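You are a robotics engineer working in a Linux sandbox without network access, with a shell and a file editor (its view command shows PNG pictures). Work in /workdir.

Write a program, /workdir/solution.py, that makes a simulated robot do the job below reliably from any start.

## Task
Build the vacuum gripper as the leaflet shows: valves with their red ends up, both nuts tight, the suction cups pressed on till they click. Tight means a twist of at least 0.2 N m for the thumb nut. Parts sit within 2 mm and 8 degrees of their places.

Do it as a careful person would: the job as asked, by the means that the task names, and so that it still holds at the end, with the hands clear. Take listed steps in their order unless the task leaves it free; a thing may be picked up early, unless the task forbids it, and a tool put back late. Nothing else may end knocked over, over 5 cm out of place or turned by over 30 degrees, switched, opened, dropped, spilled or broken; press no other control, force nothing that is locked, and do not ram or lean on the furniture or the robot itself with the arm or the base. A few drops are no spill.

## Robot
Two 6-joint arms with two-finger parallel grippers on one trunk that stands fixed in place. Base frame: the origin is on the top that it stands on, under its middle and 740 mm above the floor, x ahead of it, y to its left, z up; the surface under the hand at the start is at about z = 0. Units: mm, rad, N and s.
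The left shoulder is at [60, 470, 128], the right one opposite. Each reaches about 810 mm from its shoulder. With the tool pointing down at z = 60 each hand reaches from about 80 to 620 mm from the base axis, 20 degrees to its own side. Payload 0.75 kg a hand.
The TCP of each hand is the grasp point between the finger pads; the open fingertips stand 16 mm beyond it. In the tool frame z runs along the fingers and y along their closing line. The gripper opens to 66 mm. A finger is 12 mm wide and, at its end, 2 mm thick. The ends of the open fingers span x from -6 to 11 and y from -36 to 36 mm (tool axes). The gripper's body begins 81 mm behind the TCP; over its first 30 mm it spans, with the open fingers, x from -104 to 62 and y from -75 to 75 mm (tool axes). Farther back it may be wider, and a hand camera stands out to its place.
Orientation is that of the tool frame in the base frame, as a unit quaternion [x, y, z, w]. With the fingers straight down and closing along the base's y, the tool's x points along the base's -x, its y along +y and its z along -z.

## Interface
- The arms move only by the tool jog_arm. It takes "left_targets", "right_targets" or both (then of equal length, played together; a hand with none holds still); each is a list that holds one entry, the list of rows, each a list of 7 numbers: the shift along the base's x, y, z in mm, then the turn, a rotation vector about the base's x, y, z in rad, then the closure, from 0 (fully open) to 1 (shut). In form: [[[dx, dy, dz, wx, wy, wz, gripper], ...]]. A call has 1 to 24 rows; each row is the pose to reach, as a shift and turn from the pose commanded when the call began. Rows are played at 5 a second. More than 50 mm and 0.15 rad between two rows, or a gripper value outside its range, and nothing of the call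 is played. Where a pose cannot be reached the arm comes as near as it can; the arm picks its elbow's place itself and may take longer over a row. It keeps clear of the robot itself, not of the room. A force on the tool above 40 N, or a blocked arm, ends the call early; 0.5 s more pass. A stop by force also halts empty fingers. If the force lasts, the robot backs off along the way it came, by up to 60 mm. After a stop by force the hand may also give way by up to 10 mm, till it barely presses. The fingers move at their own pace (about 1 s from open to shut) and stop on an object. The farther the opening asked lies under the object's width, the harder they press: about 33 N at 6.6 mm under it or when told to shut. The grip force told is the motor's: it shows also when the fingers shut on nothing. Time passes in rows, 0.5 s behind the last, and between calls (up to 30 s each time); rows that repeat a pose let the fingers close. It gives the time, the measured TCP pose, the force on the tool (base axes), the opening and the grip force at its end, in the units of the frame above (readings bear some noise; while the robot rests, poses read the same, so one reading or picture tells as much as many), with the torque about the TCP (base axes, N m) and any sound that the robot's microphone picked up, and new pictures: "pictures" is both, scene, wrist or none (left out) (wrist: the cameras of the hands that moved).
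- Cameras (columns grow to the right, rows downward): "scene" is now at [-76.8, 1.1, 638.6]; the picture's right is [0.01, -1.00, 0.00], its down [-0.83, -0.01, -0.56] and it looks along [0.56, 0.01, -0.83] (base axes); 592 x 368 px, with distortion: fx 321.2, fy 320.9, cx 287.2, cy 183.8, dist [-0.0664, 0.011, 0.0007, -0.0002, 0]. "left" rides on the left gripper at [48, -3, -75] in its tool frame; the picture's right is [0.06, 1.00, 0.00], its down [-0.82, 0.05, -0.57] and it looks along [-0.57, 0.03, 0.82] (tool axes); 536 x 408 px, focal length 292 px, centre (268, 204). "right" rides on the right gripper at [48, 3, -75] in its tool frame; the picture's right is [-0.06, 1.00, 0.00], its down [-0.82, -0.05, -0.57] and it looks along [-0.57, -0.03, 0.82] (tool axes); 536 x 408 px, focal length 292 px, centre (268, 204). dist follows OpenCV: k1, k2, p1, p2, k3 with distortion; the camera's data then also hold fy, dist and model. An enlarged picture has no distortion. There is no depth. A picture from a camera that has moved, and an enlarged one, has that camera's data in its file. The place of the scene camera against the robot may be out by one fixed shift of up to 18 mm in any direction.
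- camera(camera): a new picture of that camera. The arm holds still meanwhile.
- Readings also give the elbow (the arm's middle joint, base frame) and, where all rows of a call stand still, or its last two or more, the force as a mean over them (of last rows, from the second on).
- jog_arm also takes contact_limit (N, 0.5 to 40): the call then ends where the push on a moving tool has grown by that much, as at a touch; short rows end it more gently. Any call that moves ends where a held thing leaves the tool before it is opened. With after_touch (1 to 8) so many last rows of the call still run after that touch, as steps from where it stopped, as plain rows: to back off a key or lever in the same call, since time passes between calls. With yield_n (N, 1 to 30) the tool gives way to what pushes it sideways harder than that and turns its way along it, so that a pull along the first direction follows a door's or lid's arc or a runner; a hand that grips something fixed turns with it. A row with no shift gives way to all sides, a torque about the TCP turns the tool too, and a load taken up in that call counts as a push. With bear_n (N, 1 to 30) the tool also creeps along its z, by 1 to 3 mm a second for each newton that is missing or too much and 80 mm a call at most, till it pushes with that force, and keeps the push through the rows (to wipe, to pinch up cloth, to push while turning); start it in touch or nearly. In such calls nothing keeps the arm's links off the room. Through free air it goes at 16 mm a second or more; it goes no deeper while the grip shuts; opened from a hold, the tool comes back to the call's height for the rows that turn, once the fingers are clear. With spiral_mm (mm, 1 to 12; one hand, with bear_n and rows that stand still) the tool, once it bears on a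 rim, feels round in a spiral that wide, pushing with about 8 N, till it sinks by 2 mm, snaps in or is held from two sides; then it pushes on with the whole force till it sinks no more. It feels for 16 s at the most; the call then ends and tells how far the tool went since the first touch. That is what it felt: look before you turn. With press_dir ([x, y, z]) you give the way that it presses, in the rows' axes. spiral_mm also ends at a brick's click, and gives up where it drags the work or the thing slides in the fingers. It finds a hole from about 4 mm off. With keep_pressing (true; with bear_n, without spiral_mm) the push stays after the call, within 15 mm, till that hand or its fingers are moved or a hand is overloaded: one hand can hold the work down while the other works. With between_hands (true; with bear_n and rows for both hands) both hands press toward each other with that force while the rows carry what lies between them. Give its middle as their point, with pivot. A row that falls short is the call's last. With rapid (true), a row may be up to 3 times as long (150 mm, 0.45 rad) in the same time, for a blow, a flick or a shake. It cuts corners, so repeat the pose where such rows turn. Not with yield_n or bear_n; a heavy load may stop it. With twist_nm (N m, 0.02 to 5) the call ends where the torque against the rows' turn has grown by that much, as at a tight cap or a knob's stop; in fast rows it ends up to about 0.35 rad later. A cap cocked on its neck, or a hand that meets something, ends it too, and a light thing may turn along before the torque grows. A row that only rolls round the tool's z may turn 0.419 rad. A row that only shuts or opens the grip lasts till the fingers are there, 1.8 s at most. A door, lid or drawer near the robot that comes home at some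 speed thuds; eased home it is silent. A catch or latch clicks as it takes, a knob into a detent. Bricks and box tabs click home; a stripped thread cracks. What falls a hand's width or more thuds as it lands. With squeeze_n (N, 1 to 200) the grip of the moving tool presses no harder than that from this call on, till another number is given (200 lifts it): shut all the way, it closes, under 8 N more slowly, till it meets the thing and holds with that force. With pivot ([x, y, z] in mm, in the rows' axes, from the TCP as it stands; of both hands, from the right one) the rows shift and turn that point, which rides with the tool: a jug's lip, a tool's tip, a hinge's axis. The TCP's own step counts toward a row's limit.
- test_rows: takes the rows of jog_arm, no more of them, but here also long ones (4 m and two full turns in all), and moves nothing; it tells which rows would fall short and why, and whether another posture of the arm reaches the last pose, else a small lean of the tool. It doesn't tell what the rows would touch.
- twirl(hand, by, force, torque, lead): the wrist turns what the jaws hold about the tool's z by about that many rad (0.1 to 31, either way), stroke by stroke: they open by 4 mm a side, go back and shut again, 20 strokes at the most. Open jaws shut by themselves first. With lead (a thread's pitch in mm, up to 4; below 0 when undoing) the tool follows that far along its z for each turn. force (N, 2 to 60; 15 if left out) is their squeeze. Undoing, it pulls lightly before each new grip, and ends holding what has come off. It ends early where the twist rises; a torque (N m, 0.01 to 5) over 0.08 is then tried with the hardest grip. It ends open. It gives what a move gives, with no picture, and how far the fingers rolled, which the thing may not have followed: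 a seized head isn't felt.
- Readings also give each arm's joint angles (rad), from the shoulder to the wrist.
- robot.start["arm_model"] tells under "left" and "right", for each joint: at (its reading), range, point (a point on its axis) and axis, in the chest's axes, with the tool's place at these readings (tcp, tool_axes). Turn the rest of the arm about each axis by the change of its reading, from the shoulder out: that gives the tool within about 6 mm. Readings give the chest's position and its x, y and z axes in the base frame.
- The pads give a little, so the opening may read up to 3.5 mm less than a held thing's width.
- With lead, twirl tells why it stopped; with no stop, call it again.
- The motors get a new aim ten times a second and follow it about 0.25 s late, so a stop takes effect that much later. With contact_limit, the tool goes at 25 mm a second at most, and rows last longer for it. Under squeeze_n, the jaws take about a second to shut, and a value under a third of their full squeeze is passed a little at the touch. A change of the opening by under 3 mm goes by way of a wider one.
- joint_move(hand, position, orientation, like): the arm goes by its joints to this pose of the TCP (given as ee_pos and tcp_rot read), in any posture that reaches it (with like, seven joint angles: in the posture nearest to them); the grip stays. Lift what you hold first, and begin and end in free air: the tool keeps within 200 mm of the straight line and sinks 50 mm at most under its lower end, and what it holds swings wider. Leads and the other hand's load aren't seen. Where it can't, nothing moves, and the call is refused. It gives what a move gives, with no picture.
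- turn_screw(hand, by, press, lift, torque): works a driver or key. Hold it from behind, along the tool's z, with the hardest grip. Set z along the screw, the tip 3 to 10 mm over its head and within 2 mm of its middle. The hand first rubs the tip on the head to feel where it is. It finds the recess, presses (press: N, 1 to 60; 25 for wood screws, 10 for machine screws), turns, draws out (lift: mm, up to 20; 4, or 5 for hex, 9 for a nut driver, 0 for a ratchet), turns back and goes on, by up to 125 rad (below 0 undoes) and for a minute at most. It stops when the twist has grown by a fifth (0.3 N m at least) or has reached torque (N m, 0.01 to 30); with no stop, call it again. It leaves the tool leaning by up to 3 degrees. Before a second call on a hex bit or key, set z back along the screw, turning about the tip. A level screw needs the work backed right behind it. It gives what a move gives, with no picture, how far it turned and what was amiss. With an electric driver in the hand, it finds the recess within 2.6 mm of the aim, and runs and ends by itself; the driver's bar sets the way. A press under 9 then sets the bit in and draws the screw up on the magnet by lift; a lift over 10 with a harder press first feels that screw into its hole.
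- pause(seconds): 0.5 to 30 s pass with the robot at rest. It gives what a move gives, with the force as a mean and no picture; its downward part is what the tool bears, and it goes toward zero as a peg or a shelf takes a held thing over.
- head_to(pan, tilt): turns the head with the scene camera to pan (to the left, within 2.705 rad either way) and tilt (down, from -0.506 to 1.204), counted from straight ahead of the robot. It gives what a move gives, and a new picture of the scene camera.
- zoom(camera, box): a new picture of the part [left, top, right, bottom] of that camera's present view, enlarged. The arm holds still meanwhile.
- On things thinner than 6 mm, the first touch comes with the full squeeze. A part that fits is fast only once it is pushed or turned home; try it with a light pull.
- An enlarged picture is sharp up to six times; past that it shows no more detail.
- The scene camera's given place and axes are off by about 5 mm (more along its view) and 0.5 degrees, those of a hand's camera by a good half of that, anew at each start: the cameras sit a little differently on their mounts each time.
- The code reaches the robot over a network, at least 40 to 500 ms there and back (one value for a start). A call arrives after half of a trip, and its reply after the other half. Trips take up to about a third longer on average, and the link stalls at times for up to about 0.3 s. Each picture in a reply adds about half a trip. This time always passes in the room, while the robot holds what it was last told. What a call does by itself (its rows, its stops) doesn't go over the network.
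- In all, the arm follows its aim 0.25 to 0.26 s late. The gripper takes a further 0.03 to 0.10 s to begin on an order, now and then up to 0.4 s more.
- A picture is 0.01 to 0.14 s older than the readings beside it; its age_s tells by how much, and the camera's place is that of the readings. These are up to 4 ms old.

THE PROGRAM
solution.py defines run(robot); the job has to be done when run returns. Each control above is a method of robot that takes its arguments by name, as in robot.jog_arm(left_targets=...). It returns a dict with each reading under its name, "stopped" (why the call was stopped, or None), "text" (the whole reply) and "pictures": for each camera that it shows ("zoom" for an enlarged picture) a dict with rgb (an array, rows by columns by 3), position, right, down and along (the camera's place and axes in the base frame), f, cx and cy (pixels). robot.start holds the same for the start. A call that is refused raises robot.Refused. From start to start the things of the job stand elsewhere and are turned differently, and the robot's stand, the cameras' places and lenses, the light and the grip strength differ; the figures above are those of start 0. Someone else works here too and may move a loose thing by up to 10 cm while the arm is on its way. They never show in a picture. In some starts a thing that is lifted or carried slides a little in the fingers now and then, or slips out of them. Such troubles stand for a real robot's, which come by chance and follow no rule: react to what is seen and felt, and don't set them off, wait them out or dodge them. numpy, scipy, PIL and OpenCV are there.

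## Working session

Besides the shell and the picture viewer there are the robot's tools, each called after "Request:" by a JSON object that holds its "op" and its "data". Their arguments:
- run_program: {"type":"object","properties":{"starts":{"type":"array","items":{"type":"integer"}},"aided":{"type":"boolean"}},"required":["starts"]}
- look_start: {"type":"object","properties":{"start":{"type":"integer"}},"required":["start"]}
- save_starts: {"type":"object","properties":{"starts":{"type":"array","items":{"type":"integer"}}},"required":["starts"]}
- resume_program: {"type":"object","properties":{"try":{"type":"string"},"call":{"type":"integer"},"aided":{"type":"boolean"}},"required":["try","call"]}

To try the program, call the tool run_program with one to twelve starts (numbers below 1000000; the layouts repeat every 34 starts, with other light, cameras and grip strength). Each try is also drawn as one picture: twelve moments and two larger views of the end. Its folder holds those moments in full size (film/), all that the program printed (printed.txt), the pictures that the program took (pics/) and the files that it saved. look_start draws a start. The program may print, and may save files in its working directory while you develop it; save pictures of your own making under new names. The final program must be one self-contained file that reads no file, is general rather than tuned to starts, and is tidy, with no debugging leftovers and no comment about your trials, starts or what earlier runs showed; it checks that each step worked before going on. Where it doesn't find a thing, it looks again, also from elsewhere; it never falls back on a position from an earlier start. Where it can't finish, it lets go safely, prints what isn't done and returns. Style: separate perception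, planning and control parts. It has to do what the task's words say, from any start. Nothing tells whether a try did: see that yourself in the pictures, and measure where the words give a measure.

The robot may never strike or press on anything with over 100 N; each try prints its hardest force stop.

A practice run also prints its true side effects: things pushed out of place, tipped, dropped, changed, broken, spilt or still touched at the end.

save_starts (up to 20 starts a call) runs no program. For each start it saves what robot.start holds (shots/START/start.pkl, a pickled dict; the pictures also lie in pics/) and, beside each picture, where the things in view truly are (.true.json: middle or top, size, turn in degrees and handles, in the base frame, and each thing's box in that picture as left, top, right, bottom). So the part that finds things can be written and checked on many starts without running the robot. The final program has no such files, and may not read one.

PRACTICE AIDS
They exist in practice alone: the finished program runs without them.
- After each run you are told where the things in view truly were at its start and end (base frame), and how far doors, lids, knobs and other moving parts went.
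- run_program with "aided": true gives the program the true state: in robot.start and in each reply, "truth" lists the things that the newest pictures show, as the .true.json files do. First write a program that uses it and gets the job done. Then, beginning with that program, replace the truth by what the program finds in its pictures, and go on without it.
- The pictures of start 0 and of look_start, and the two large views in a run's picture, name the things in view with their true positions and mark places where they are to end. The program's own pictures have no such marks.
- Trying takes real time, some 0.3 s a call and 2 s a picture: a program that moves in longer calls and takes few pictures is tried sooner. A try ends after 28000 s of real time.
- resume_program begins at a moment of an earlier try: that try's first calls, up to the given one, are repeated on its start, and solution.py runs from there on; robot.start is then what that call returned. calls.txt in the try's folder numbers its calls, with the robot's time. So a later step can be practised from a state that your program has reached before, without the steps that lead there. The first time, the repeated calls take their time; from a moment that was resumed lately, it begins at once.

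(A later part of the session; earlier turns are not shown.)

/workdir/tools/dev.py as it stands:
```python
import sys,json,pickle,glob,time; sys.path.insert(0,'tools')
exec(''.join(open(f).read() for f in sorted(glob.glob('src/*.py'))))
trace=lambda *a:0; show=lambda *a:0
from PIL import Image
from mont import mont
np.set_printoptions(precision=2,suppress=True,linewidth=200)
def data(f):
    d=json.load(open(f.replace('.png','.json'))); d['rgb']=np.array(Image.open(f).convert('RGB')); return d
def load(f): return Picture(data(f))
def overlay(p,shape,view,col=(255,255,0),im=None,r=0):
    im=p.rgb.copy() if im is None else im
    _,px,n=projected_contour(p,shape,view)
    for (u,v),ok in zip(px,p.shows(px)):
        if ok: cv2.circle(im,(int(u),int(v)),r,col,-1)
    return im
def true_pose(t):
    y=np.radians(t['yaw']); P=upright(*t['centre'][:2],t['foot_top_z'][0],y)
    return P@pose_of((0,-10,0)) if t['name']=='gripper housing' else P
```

```bash
cd /workdir && cat src/f_job.py; cat tools/harness.py tools/exp_full.py tools/exp_drop.py
```

```text
class Assembler:
    """Carries out the leaflet's steps, and picks up the thread again after a setback."""
    MOST_SETBACKS = 8       # for one seat
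    MOST_ACTIONS = 45       # for one seat
    MOST_TRIES = 5          # to seat a part in one hold
    FULL_TWIST = 0.3        # N m on a nut, beyond the wrist's friction
    LEAST_TWIST = 0.22
    NUT_OPENING = NUT.widths[0] + 11

    def __init__(self, robot):
        self.robot = robot
        self.cell = Cell(robot)
        self.layout = self.cell.layout
        self.in_doubt = True        # whether the layout has to be surveyed anew
        self.slack_nut = None       # the seat of a nut that is on its thread, but not yet tight
        self.last_seen = None       # where a part was when it was last at hand

    def run(self):
        progress, actions, setbacks = 0, 0, 0
        while self.undone() and actions < self.MOST_ACTIONS and setbacks < self.MOST_SETBACKS:
            try:
                self.act()
            except (Setback, self.robot.Refused) as trouble:
                print(f"Setback: {trouble}")
                trace("SETBACK", trouble, [(t["name"], t["centre"], t["tilt"]) for t in NOW["truth"] or [] if t["tilt"] > 10])
                self.in_doubt, setbacks = True, setbacks + 1
            actions += 1
            if len(self.layout.filled) > progress:
                progress, actions, setbacks = len(self.layout.filled), 0, 0
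            checkpoint(self)
        self.leave()
        print("Not done: " + ", ".join(self.undone()) if self.undone() else "The gripper is built.")

    def undone(self):
        return (["tightening a nut"] * (self.slack_nut is not None)
                + [seat.kind.name for seat in self.layout.open_seats()])

    def act(self):
        """Does the next thing that is due."""
        for arm in self.cell.arms.values():
            self.check_grip(arm)
        carrier = next((arm for arm in self.cell.arms.values() if arm.load), None)
        if self.in_doubt:
            self.cell.survey()
            self.in_doubt = False
        elif carrier:
            self.deliver(carrier)
        elif self.slack_nut:
            self.screw_down(self.slack_nut)
        else:
            self.fetch(self.layout.open_seats()[0].kind)

    def leave(self):
        """Puts down what is still in a hand, and takes the hands away."""
        for arm in self.cell.arms.values():
            for _ in range(4):
                try:
                    self.check_grip(arm)
                    if arm.load:
                        arm.load.may_seat = False
                        self.deliver(arm)
                    else:
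                        self.cell.park(arm)
                except (Setback, self.robot.Refused) as trouble:
                    print(f"Setback: {trouble}")

    def check_grip(self, arm):
        """Notices a part that has left the fingers or shifted in them, and opens empty fingers."""
        load = arm.load
        if load and arm.opening < 2.5:
            print(f"Setback: the {load.part.kind.name} has slipped out of the {arm.name} hand")
            trace("LOST", load.part.kind.name, arm.tool[:3, 3])
            arm.load, self.last_seen, self.in_doubt = None, arm.tool[:3, 3], True
        elif load and abs(arm.opening - load.opening) > 2.0:
            load.may_seat = False
        if arm.load is None and arm.closure == 1:
            arm.open_to(arm.opening + 12)

    # ---- taking a part

    def fetch(self, kind):
        """Goes for a part of a kind. If it isn't as it was last seen, that is only noted."""
        cell, layout = self.cell, self.layout
        parts = [part for part in layout.loose if part.kind is kind]
        if not parts:
            return cell.search(kind, layout.assembly[:3, 3] if self.last_seen is None
                               else self.last_seen)
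        for part in parts:
            if part.is_astray and not part.seen_closely:
                return self.look_at(part)
        plan = plan_next_pickup(cell.models, layout, kind)
        if plan is None:
            unsure = [part for part in parts if not part.seen_closely]
            if not unsure:
                raise Setback(f"no hand can take the {kind.name} where it is")
            return self.look_at(unsure[0])
        arm, self.last_seen = cell.arms[plan.arm], plan.part.middle
        trace("FETCH", kind.name, plan.arm, "tilt %.0f" % np.degrees(plan.hold.tilt), plan.hold.width, plan.gap, plan.part.rest, plan.part.middle.round(), "seat", plan.seat.pose[:2, 3])
        arm.set_opening(FULL_OPENING)
        cell.travel(arm, shifted(plan.source @ plan.hold.tool, HOVER * UP))
        part = cell.inspect(plan.part, arm.look())
        source = min(like_poses(kind, part.pose),
                     key=lambda pose: length(difference(pose, plan.source)[3:]))
        change = difference(source, plan.source)
        trace("   seen", change * [1, 1, 1, 57, 57, 57], part.rest, part.score)
        if length(change[:3]) < 8 and length(change[3:]) < 0.25:
            self.take(arm, part, source, plan)

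    def look_at(self, part):
        self.last_seen = part.middle
        height = part.middle[2] + (65 if part.kind in SMALL_KINDS else 110)
        self.cell.inspect(part, self.cell.view_of(part.middle, height))

    def take(self, arm, part, source, plan):
        kind, hold, goal = part.kind, plan.hold, source @ plan.hold.tool
        arm.set_opening(hold.width + 2 * plan.gap)
        arm.move(shifted(goal, 20 * UP))
        arm.settle(shifted(goal, 20 * UP), 1.5, 4.0)
        arm.move(goal, 8.0)
        arm.settle(goal, 1.0 if kind is NUT else 1.5, 1.2)
        x, _, z, _, turn, _ = difference(inverse(arm.tool) @ goal, np.eye(4))
        if arm.height_over(goal) > 4 or not arm.grip(kind.squeeze, hold.width):
            raise Setback(f"the fingers don't get hold of the {kind.name}")
        trace("   gripped", arm.opening, np.array([x, z, turn * 57]))
        self.layout.loose.remove(part)
        held = pose_of((x, 0, z), (0, turn, 0)) @ inverse(hold.tool)
        arm.load = Load(Part(kind, source), plan.seat, goal, held, hold.width, arm.opening)
        from_seat = length((source - self.layout.assembly @ plan.seat.pose)[:2, 3]) < 8
        if kind not in SMALL_KINDS:
            arm.rise(30, 8.0)
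            self.cell.locate_assembly(self.cell.close_up(), self.layout.assembly[:3, 3])
        elif kind is NUT and from_seat and arm.is_held_down():
            self.leave_on_thread(arm, plan.seat)
        elif kind in CUPS and from_seat and arm.is_held_down():
            self.let_go(arm)
            self.confirm(arm, plan.seat)

    # ---- putting it in its place

    def deliver(self, arm):
        """Takes the part in a hand to its seat or, if the hold won't do for that, to the bench.
        If the pictures there call for more than a small correction, that is only noted."""
        cell, layout, load = self.cell, self.layout, arm.load
        kind = load.part.kind
        load.tries += 1
        load.may_seat &= load.tries <= self.MOST_TRIES
        to_seat, target = plan_placing(cell.models, arm.name, layout, load, arm.joints[5])
        seat = load.seat if to_seat else None
        planned = target @ inverse(load.held)
        trace("DELIVER", kind.name, "seat" if seat else "bench", target[:3, 3].round(), "lean %.0f" % np.degrees(lean_of(target)), "tool %.0f" % (180 - np.degrees(lean_of(planned))), load.tries)
        cell.travel(arm, shifted(planned, (seat.entry + 13 if seat else 25) * UP))
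        picture = arm.look()
        held = Search(picture, kind).in_hand(arm.tool, load.held)
        load.held = load.held if held is None else held
        if arm.opening < 2.5:
            return
        if seat and kind in SMALL_KINDS:
            picture.cover(kind.shape, arm.tool @ load.held, 4)
            target = shifted(target, cell.locate_assembly(picture, target[:3, 3]))
        goal = target @ inverse(load.held)
        change = difference(goal, planned)
        if load.tries < 2 * self.MOST_TRIES and (length(change[:3]) > 5 or length(change[3:]) > 0.07):
            return
        if seat is None:
            self.put_down(arm, goal, target)
        elif kind is NUT:
            self.start_nut(arm, goal, seat)
        elif kind in CUPS:
            self.press_on(arm, goal, seat)
        elif kind in SMALL_KINDS:
            self.insert(arm, goal, seat)
        else:
            self.lay_on(arm, target, seat)

    def let_go(self, arm):
        load, arm.load = arm.load, None
        self.last_seen = arm.tool[:3, 3]
        arm.open_to(max(load.width, arm.opening) + 2 * RELEASE_GAP)
        arm.rise(HOVER)

    def put_down(self, arm, goal, target):
        kind = arm.load.part.kind
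        arm.settle(shifted(goal, 12 * UP), 2.0, 3.0)
        if arm.lower(goal, 0.0, 5.0) > 7 and arm.load.tries < 2 * self.MOST_TRIES:
            raise Setback(f"the {kind.name} meets something before it is down")
        self.let_go(arm)
        self.layout.loose.append(Part(kind, target))

    def insert(self, arm, goal, seat):
        """Lowers a cartridge or a valve into its pocket."""
        arm.settle(shifted(goal, (seat.entry + 4) * UP))
        if arm.lower(goal, 0.8, 10.0, 4.0) < seat.entry / 2:
            self.let_go(arm)
            self.confirm(arm, seat)

    def press_on(self, arm, goal, seat):
        """Presses a cup onto its nipple until it clicks."""
        arm.settle(shifted(goal, (seat.entry + 4) * UP))
        arm.lower(goal, -5.0, 18.0)
        if arm.clicked:
            self.let_go(arm)
            self.confirm(arm, seat)

    def lay_on(self, arm, target, seat):
        """Lays the gasket or the plate over the studs, by the scene camera."""
        load = arm.load
        for _ in range(2):
            arm.settle(shifted(target @ inverse(load.held), (seat.entry + 5) * UP))
            pose = find_layer(self.cell.close_up(), seat.kind, arm.tool @ load.held)
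            if pose is None:
                return
            load.held = inverse(arm.tool) @ pose
        goal = target @ inverse(load.held)
        arm.settle(shifted(goal, (seat.entry + 4) * UP))
        if arm.lower(goal, 0.8, 7.0, 4.0) < seat.entry / 2:
            self.let_go(arm)
            self.confirm(arm, seat)

    def confirm(self, arm, seat):
        """Counts a seat as filled once a picture shows its part in it."""
        pose = self.layout.assembly @ seat.pose
        if seat.kind in SMALL_KINDS:
            seated = shows_seated(arm.look(), seat, self.layout) or shows_seated(
                self.cell.view_of(pose[:3, 3], pose[2, 3] + 90), seat, self.layout)
        else:
            seated = shows_seated(self.cell.close_up(), seat, self.layout)
        trace("   seated", seated, truth_near(Part(seat.kind, pose)))
        if not seated:
            raise Setback(f"the {seat.kind.name} isn't in its place")
        self.layout.filled.append(seat)
        self.in_doubt = seat.kind is PLATE      # the stands are in view now

    # ---- the nuts

    def stroke_at(self, arm, seat):
        stroke = plan_stroke(arm.model, self.layout, seat)
        if stroke is None:
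            raise Setback("there is no room to turn a nut")
        return stroke

    def start_nut(self, arm, goal, seat):
        """Sets a nut on its stud and gives it its first turn under a light push. It is let go
        only if its thread has caught. Each further try aims a little to another side."""
        stroke, load = self.stroke_at(arm, seat), arm.load
        aside = 1.5 * about_z(2.4 * load.misses)[:, 0] * (load.misses > 1)
        goal = shifted(goal, aside)
        arm.settle(shifted(goal, (seat.entry + 4) * UP))
        height = arm.lower(goal, seat.entry - 5, 4.0, 2.0)
        trace("   nut set", difference(arm.tool, goal)[:3], arm.reply[arm.name + "_ft_force"], stroke.first, stroke.last)
        arm.roll(stroke.last - arm.joints[5], goal[:3, 3] + (height - 1.5) * UP)
        load.misses += 1
        if arm.is_held_down():
            self.leave_on_thread(arm, seat)

    def leave_on_thread(self, arm, seat):
        arm.load, self.slack_nut = None, seat
        self.layout.filled.append(seat)
        arm.open_to(self.NUT_OPENING)

    def reach_nut(self, seat):
        """Gives an arm whose open fingers stand upright about the nut on a stud."""
        cell, centre = self.cell, nut_grip(self.layout, seat)
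        arm = min(cell.arms.values(), key=lambda arm: length(arm.tool[:3, 3] - centre))
        if length((arm.tool[:3, 3] - centre)[:2]) > 12 or arm.tool[2, 3] > centre[2] + 20:
            arm = min(cell.arms.values(), key=lambda arm: (
                plan_stroke(arm.model, self.layout, seat) is None, remoteness(arm.model, centre)))
            arm.set_opening(self.NUT_OPENING)
            cell.travel(arm, shifted(self.stroke_at(arm, seat).tool, HOVER * UP))
            cell.locate_assembly(arm.look(), centre)
        goal = self.stroke_at(arm, seat).at(arm.joints[5])
        arm.move(shifted(goal, 3 * UP), 8.0)
        arm.settle(goal, 2.0, 3.5)
        return arm

    def screw_down(self, seat):
        """Runs a nut down in fast strokes with a light grip, then pulls it tight."""
        arm = self.reach_nut(seat)
        stroke, centre = self.stroke_at(arm, seat), nut_grip(self.layout, seat)
        friction, turned, tight = [0.05], 0.0, False
        while turned < 65 and not tight:
            arm.roll(stroke.first - arm.joints[5], centre)
            trace("   back", arm.tool[:3, 3] - centre, "lean %.1f" % (180 - np.degrees(lean_of(arm.tool))))
            if length(arm.tool[:3, 3] - centre) > 4:
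                arm.settle(stroke.tool, 2.0, 3.0)
            if not arm.grip(15, NUT.widths[0]):
                break
            stopped = arm.roll(stroke.last - arm.joints[5], centre - 2 * UP, twist_nm=0.12)
            turned += arm.joints[5] - stroke.first
            twist = arm.twist
            trace("   forth", arm.tool[:3, 3] - centre, "lean %.1f" % (180 - np.degrees(lean_of(arm.tool))), "turned %.1f twist %.2f" % (turned, twist), arm.reply[arm.name + "_ft_force"], arm.opening)
            arm.open_to(self.NUT_OPENING)
            if not stopped and twist < np.median(friction) + 0.12:
                friction.append(twist)
            else:
                tight = self.pull_tight(arm, seat, float(np.median(friction)))
                turned += 2.0
        arm.open_to(self.NUT_OPENING)
        arm.rise(HOVER)
        self.slack_nut = None
        self.layout.filled.remove(seat)
        if not tight:
            raise Setback("a nut hasn't gone down its stud")
        self.confirm(arm, seat)

    def pull_tight(self, arm, seat, friction):
        """Tells whether a nut has become tight. Where the fingers slip before it has its full
        twist, they take it anew, and in the end a smaller margin will do."""
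        best = 0.0
        for _ in range(3):
            best = max(best, self.pull(arm, seat, friction))
            if not 0.1 < best < self.FULL_TWIST:
                break
        return best > self.LEAST_TWIST

    def pull(self, arm, seat, friction):
        """Turns a nut in small steps with the hardest grip. Gives the twist that it has borne."""
        stroke = self.stroke_at(arm, seat)
        start = max(stroke.first, min(arm.joints[5], stroke.last - 1.6))
        arm.settle(stroke.at(start) @ pose_of((-PAD_MIDDLE / 2, 0, 0)), 1.0)
        arm.grip(200, NUT.widths[0])
        twists, borne = [0.0], [0.0]
        while (max(borne) < self.FULL_TWIST and np.argmax(borne) > len(borne) - 9
               and arm.joints[5] < stroke.last):
            if arm.jog([np.r_[0, 0, 0, 0.07 * arm.command[:3, 2]]]):
                break
            twists.append(arm.twist - friction)
            borne.append(min(twists[-2:]))
            trace("      pull", arm.tool[:3, 3] - nut_grip(self.layout, seat), "%.3f" % arm.joints[5], arm.twist, arm.opening, arm.reply[arm.name + "_ft_force"])
        trace("   tighten", np.array(twists), friction)
        arm.open_to(self.NUT_OPENING)
        return max(borne)


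def run(robot):
    Assembler(robot).run()


# ---- development harness
import os, pickle, time, traceback
np.set_printoptions(precision=2, suppress=True, linewidth=220)
LOG = open("log.txt", "w")
NOW = {"t": 0.0, "calls": 0, "truth": None, "pics": 0}


def trace(*what):
    print("%6.1f #%d" % (NOW["t"], NOW["calls"]), *[round(x, 2) if isinstance(x, float) else x for x in what], file=LOG, flush=True)


def show(name, picture, *things):
    im = picture.rgb.copy()
    for k, (shape, view) in enumerate(things):
        _, px, _ = projected_contour(picture, shape, view)
        for (u, v), ok in zip(px, picture.shows(px)):
            if ok:
                im[int(v), int(u)] = [(255, 255, 0), (0, 255, 0), (255, 0, 255)][k % 3]
    cv2.imwrite("o_%04d_%s.jpg" % (NOW["calls"], name.replace(" ", "_")), im[..., ::-1], [cv2.IMWRITE_JPEG_QUALITY, 92])


class Counting:
    def __init__(self, robot):
        self._robot, self.start, self.Refused = robot, robot.start, robot.Refused

    def __getattr__(self, name):
        def call(**kw):
            r = getattr(self._robot, name)(**kw)
            NOW["calls"] += 1
            NOW["t"] = r.get("time_s", NOW["t"])
            NOW["truth"] = r.get("truth", NOW["truth"])
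            extra = [l for l in r["text"].split("\n") if not l.startswith(("stops so far", "left_", "right_", "time_s", "chest", "head pan", "left joints", "right joints"))]
            if name not in ("camera", "zoom") and (extra or r["stopped"]):
                trace("   [%s]" % name, r["stopped"], " | ".join(extra)[:400])
            return r
        return call


Picture.__getstate__ = lambda s: {k: v for k, v in s.__dict__.items() if k not in ("rgb", "smooth", "shades", "covered")}
Picture.__copy__ = lambda s: (lambda p: (p.__dict__.update(s.__dict__), p)[1])(Picture.__new__(Picture))


class Saver(pickle.Pickler):
    def persistent_id(self, o):
        if isinstance(o, Counting): return "robot"
        if isinstance(o, Kind): return "kind:" + o.name
        if isinstance(o, Seat) and o in SEATS: return "seat:%d" % SEATS.index(o)
        if isinstance(o, type) and o.__name__ in globals() and globals()[o.__name__] is o and o.__module__ == Part.__module__: return "class:" + o.__name__


def checkpoint(obj):
    with open("state_%d.pkl" % NOW["calls"], "wb") as f:
        Saver(f).dump((obj, NOW["calls"]))


def restore(path, robot):
    class Loader(pickle.Unpickler):
        def persistent_load(self, p):
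            if p == "robot": return robot
            if p.startswith("seat:"): return SEATS[int(p[5:])]
            if p.startswith("class:"): return globals()[p[6:]]
            return next(k for k in globals().values() if isinstance(k, Kind) and k.name == p[5:])
    obj, NOW["calls"] = Loader(open(path, "rb")).load()
    return obj


def truth_near(part):
    c = part.middle
    t = min(NOW["truth"] or [], key=lambda t: length(np.array(t["centre"]) - c), default=None)
    return None if t is None else (t["name"][:9], (np.array(t["centre"]) - c).round(1).tolist(), t["tilt"])


def run(robot):
    job = Assembler(Counting(robot))
    try:
        job.run()
    except Exception:
        trace("CRASH", traceback.format_exc())
        raise
    trace("END", job.undone(), "cpu", time.process_time())


START = int(os.getcwd().split('start')[1])
RUN = int(os.path.basename(os.getcwd()).split('_')[0])
RNG = np.random.default_rng(START + 1000 * RUN)
CHANCE = {EJECTOR: 0.4, FILTER: 0.4, VALVE: 0.6, GASKET: 0.45, PLATE: 0.45, NUT: 0.6, LARGE_CUP: 0.6, SMALL_CUP: 0.5}
DROPS = {k: int(RNG.integers(sum(s.kind is k for s in SEATS))) for k in CHANCE if RNG.random() < CHANCE[k]}
_follow = Arm.follow
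JOB = []


def follow(self, path):
    load = self.load
    if load and load.tries == 1 and len(path) > 6 and load.part.kind in DROPS:
        kind = load.part.kind
        if sum(s.kind is kind for s in JOB[0].layout.filled) >= DROPS[kind]:
            del DROPS[kind]
            k = int(RNG.integers(max(2, len(path) // 4), len(path)))
            _follow(self, path[:k])
            at = self.tool[:3, 3]
            self.set_opening(self.opening + 14)
            _follow(self, path[k:k + 3])
            self.rise(25)
            self.closure = 1.0
            self.jog([np.zeros(6)])
            trace("DROPPED", kind.name, at.round(), k, len(path))
            raise Setback("test drop")
    _follow(self, path)


Arm.follow = follow


def run(robot):
    job = Assembler(Counting(robot))
    JOB.append(job)
    trace("DROPS", {k.name: n for k, n in DROPS.items()})
    try:
        job.run()
    except Exception:
        trace("CRASH", traceback.format_exc())
        raise
    trace("END", job.undone(), "cpu", time.process_time())
```

```bash
cd /workdir && cat tools/off.py tools/ed.py tools/lg.sh; cat /tmp/t6.py; cat tools/mc.py; ls tools runs | head -150; df -h /workdir | tail -1
```

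```text
import os; os.chdir('/workdir')
exec(open('tools/dev.py').read())
os.chdir('/tmp'); exec(open('/workdir/tools/harness.py').read()); os.chdir('/workdir')
trace=lambda *a:print(*a); SHOWN=[]
def show(name,p,*things):
    im=p.rgb.copy()
    for k,(sh,v) in enumerate(things): overlay(p,sh,v,[(255,255,0),(0,255,0),(255,0,255)][k%3],im)
    SHOWN.append(im)
def pics_by_call(run):
    calls=[l.split() for l in open(f'runs/{run}/calls.txt')]
    calls=[int(c[0]) for c in calls if c[-1] in('camera','zoom','head_to')]
    fs=sorted([f for f in glob.glob(f'runs/{run}/pics/*.png') if not os.path.basename(f).startswith('000')],key=lambda f:int(os.path.basename(f).split('_')[0]))
    return dict(zip(calls[::-1],fs[::-1]))
def state_before(run,call):
    n=max(k for k in (int(f.split('_')[-1][:-4]) for f in glob.glob(f'runs/{run}/state_*.pkl')) if k<call)
    return restore(f'runs/{run}/state_{n}.pkl',None)
def hand_picture(run,call,job=None,opening=None):
    job=job or state_before(run,call); f=pics_by_call(run)[call]; arm=job.cell.arms[f.split('_')[-1][:-4]]
    p=Picture(data(f),load(f'runs/{run}/pics/000_{arm.name}.png').tone); m=arm.model; arm.joints=m.kinematics.solve(p.read_pose@inverse(m.read_mount)); p.pose=m.camera(arm.joints)
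    p.cover(Shape(whole_fingers((opening or arm.opening)+1)),arm.tool,4)
    return job,arm,p
def scene_picture(run,call,job=None):
    job=job or state_before(run,call); p=Picture(data(pics_by_call(run)[call]),load(f'runs/{run}/pics/001_scene.png').tone); p.pose=job.cell.scene_correction@p.read_pose
    return job,p
D=np.array([1,1,1,57,57,57])
def survey_picture(run,call):
    job=restore(f'runs/{run}/state_{call}.pkl',None); P=pics_by_call(run); tone=load(f'runs/{run}/pics/001_scene.png').tone
    job.layout.trunk=trunk_shape([a.kinematics.shoulder for a in job.cell.arms.values()])
    return job,job.cell._placed(stitched([Picture(data(P[c]),tone) for c in range(call-3,call+1)]))
def first_call(run): return min(int(f.split('_')[-1][:-4]) for f in glob.glob(f'runs/{run}/state_*.pkl'))
def sub(p, old, new, n=1):
    p='/workdir/src/'+p; s=open(p).read(); assert s.count(old)>=1, (p, old); open(p,'w').write(s.replace(old,new) if n==0 else s.replace(old,new,n))
def btw(p, a, b, new):
    p='/workdir/src/'+p; s=open(p).read(); i=s.index(a); j=s.index(b,i) if b else len(s); open(p,'w').write(s[:i]+new+s[j:])
#!/bin/bash
# lg.sh run from to [grep -v pattern]
awk -v a=$2 -v b=$3 '{n=substr($2,2)+0} n>=a && n<=b' /workdir/runs/$1/log.txt | grep -v "${4:-lower\|back \|forth\|assembly\|refined\|pull \|in seat}" | sed 's/^ *[0-9.]* //; s/  */ /g' | cut -c1-${5:-170}
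exec(open('/workdir/tools/off.py').read())
import re,collections
pat=sys.argv[1]; only=sys.argv[3] if len(sys.argv)>3 else 'odd'
OUT=[]; trace=lambda *a:OUT.append(a); st=collections.defaultdict(list); ims=[]; t0=time.time()
for d in sorted(glob.glob(pat)):
    run=os.path.basename(d); seen=set()
    for f in sorted(glob.glob(d+'/o_*_sight_*.jpg')+glob.glob(d+'/o_*_missing_*.jpg')):
        m=re.match(r'o_(\d+)_[a-z]+_(.*)\.jpg',os.path.basename(f)); call=int(m[1]); name=m[2].replace('_',' ')
        if call in seen or name in('gasket','cup plate'): continue
        seen.add(call)
        job,arm,p=hand_picture(run,call,opening=66); L=job.layout
        L.trunk=trunk_shape([a.kinematics.shoulder for a in job.cell.arms.values()])
        part=min((q for q in L.loose if q.kind.name==name),key=lambda q:length((q.middle-arm.tool[:3,3])[:2])); L.loose.remove(part)
        SHOWN.clear(); OUT.clear(); t1=time.time()
        r=find_again(p,part,L); o=OUT[-1]; dt=time.time()-t1
        odd=r is None or r.is_astray or part.is_astray or r.score<0.7 or length(o[1])>7
        if not odd: st[name].append((r.score,*r.terms,dt,r.foot))
        if odd:
            print(len(ims),run[4:],call,name,'prior',part.middle.round(),round(57.3*lean_of(part.pose)),'->',*[x.round(2) if isinstance(x,np.ndarray) else round(x,2) if isinstance(x,float) else x for x in (o[1].round(),*o[2:])],'%.1fs'%dt)
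            c=p.pixel(part.middle+o[1]).astype(int).clip(0,p.size-1); h=64
            im=cv2.resize(np.pad(SHOWN[-1],((h,h),(h,h),(0,0)))[c[1]:c[1]+2*h,c[0]:c[0]+2*h],None,fx=1.4,fy=1.4)
            cv2.putText(im,str(len(ims)),(2,14),0,0.5,(255,255,255)); ims.append(im)
for k,v in st.items():
    v=np.array(v); print(k,len(v),'min',v.min(0),'med',np.median(v,0),'max',v.max(0))
mont(ims,sys.argv[2],10,1.0); print(time.time()-t0)
# Monte Carlo of the planner: parts fallen at random places
exec(open('/workdir/tools/off.py').read())
trace=lambda *a:0
import collections
seed=int(sys.argv[1]); N=int(sys.argv[2])
rng=np.random.default_rng(seed)
runs=sorted(glob.glob('runs/026_start*'))
def fall(kind,t):
    l=lean_of(t); r=0 if l<0.7 else kind.lying if l<2.3 else np.pi
    if abs(l-r)<0.01: return t
    ax=unit(np.cross(UP,t[:3,2])); t=turn_about(Part(kind,t).middle,ax*(r-l))@t
    return shifted(t,-Part(kind,t).foot*UP)
def case(run,kind):
    job=restore(f'{run}/state_{first_call(run[5:])}.pkl',None); L=job.layout; M=job.cell.models
    L.trunk=trunk_shape([a.kinematics.shoulder for a in job.cell.arms.values()])
    seats=[s for s in SEATS if s.kind is kind]; n=SEATS.index(seats[rng.integers(len(seats))])
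    for s in SEATS[:n+1]:
        ps=[p for p in L.loose if p.kind is s.kind]
        if not ps: return None
        part=ps[rng.integers(len(ps))]; L.loose.remove(part)
        if s.kind in (GASKET,PLATE) and not any(sh.distance(part.middle[None]*(1,1,0))[0]<20 for sh in L.stands):
            L.stands.append(Shape(bulk=[carry(levelled(part.pose),so.corners) for so in STAND.shape.solids]))
    L.filled=SEATS[:n]; seat=SEATS[n]
    a,b=part.middle,(L.assembly@seat.pose)[:3,3]
    for _ in range(200):
        spot=a+(b-a)*rng.random()+rng.normal(0,45,3); 
        spot[2]=L.levels_under(spot,kind)[0]
        rest=rng.choice([0,kind.lying,np.pi],p=(0.1,0.7,0.2)); poses=list(leaning_poses(kind,rest)); rest=round(float(rest),1)
        p=Part(kind,shifted(poses[rng.integers(len(poses))],spot),1,True)
        pts=carry(p.pose,surface_points(kind.shape.corners[ConvexHull(kind.shape.corners).vertices],6.0))+0.6*UP
        if L.obstacles().gaps(pts).min()>0 and spot[0]>0: break
    L.loose=[q for q in L.loose]+[p]
    steps=[]
    for k in range(6):
        plan=plan_pickup(M,L,p,seat)
        if plan is None: return (kind.name,rest,spot.round().tolist(),steps,'NONE',p.middle.round().tolist())
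        ld=Load(p,seat,plan.source@plan.hold.tool,inverse(plan.hold.tool),plan.hold.width,plan.hold.width)
        L.loose.remove(p); s,t=plan_placing(M,plan.arm,L,ld,0)
        steps.append('%s%d'%(plan.arm[0],np.degrees(plan.hold.tilt)+.5))
        if s: return (kind.name,rest,spot.round().tolist(),steps,'ok')
        steps.append(int(np.degrees(lean_of(t)))); p=Part(kind,fall(kind,t),1,True); L.loose.append(p)
    return (kind.name,rest,spot.round().tolist(),steps,'LOOP')
C=collections.Counter(); t0=time.time()
for i in range(N):
    run=runs[rng.integers(len(runs))]; kind=[VALVE,VALVE,LARGE_CUP,SMALL_CUP,NUT,EJECTOR,FILTER][i%7]
    r=case(run,kind)
    if r is None: continue
    C[r[4],len(r[3])//2+1 if r[4]=='ok' else 0]+=1
    if r[4]!='ok' or len(r[3])>7: print(run[14:],*r)
print(sorted(C.items()),round(time.time()-t0))
runs:
002_start0
003_start0
004_start1
004_start4
004_start6
005_start0
006_start0
007_start1
007_start12
007_start2
007_start6
007_start7
007_start9
008_start1
008_start6
009_start1
010_start1
011_start1
012_start1
013_start1
014_start1
015_start1
016_start1
017_start1
018_start1
019_start1
020_start1
021_start3
021_start5
022_start1
022_start3
022_start5
023_start0
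023_start1
023_start2
023_start3
023_start4
023_start6
023_start7
023_start8
024_start1
025_start6
026_start10
026_start11
026_start12
026_start13
026_start14
026_start15
026_start16
026_start2
026_start4
026_start5
026_start6
026_start9
027_start0
027_start1
027_start10
027_start11
027_start12
027_start17
027_start18
027_start19
027_start3
027_start4
027_start7
027_start9
028_start0

tools:
d1.py
d2.py
d3.py
dev.py
dims.py
dims2.py
ed.py
exp_drop.py
exp_full.py
exp_gasket_plate.py
exp_lib.py
exp_res.py
geo.py
harness.py
heldset.py
kin.py
lg.sh
mc.py
mont.py
off.py
plan_all.py
surv.py
t1.py
t2.py
t3.py
t4.py
t5.py
/dev/vda        252G  3.5G   78G   5% /
```

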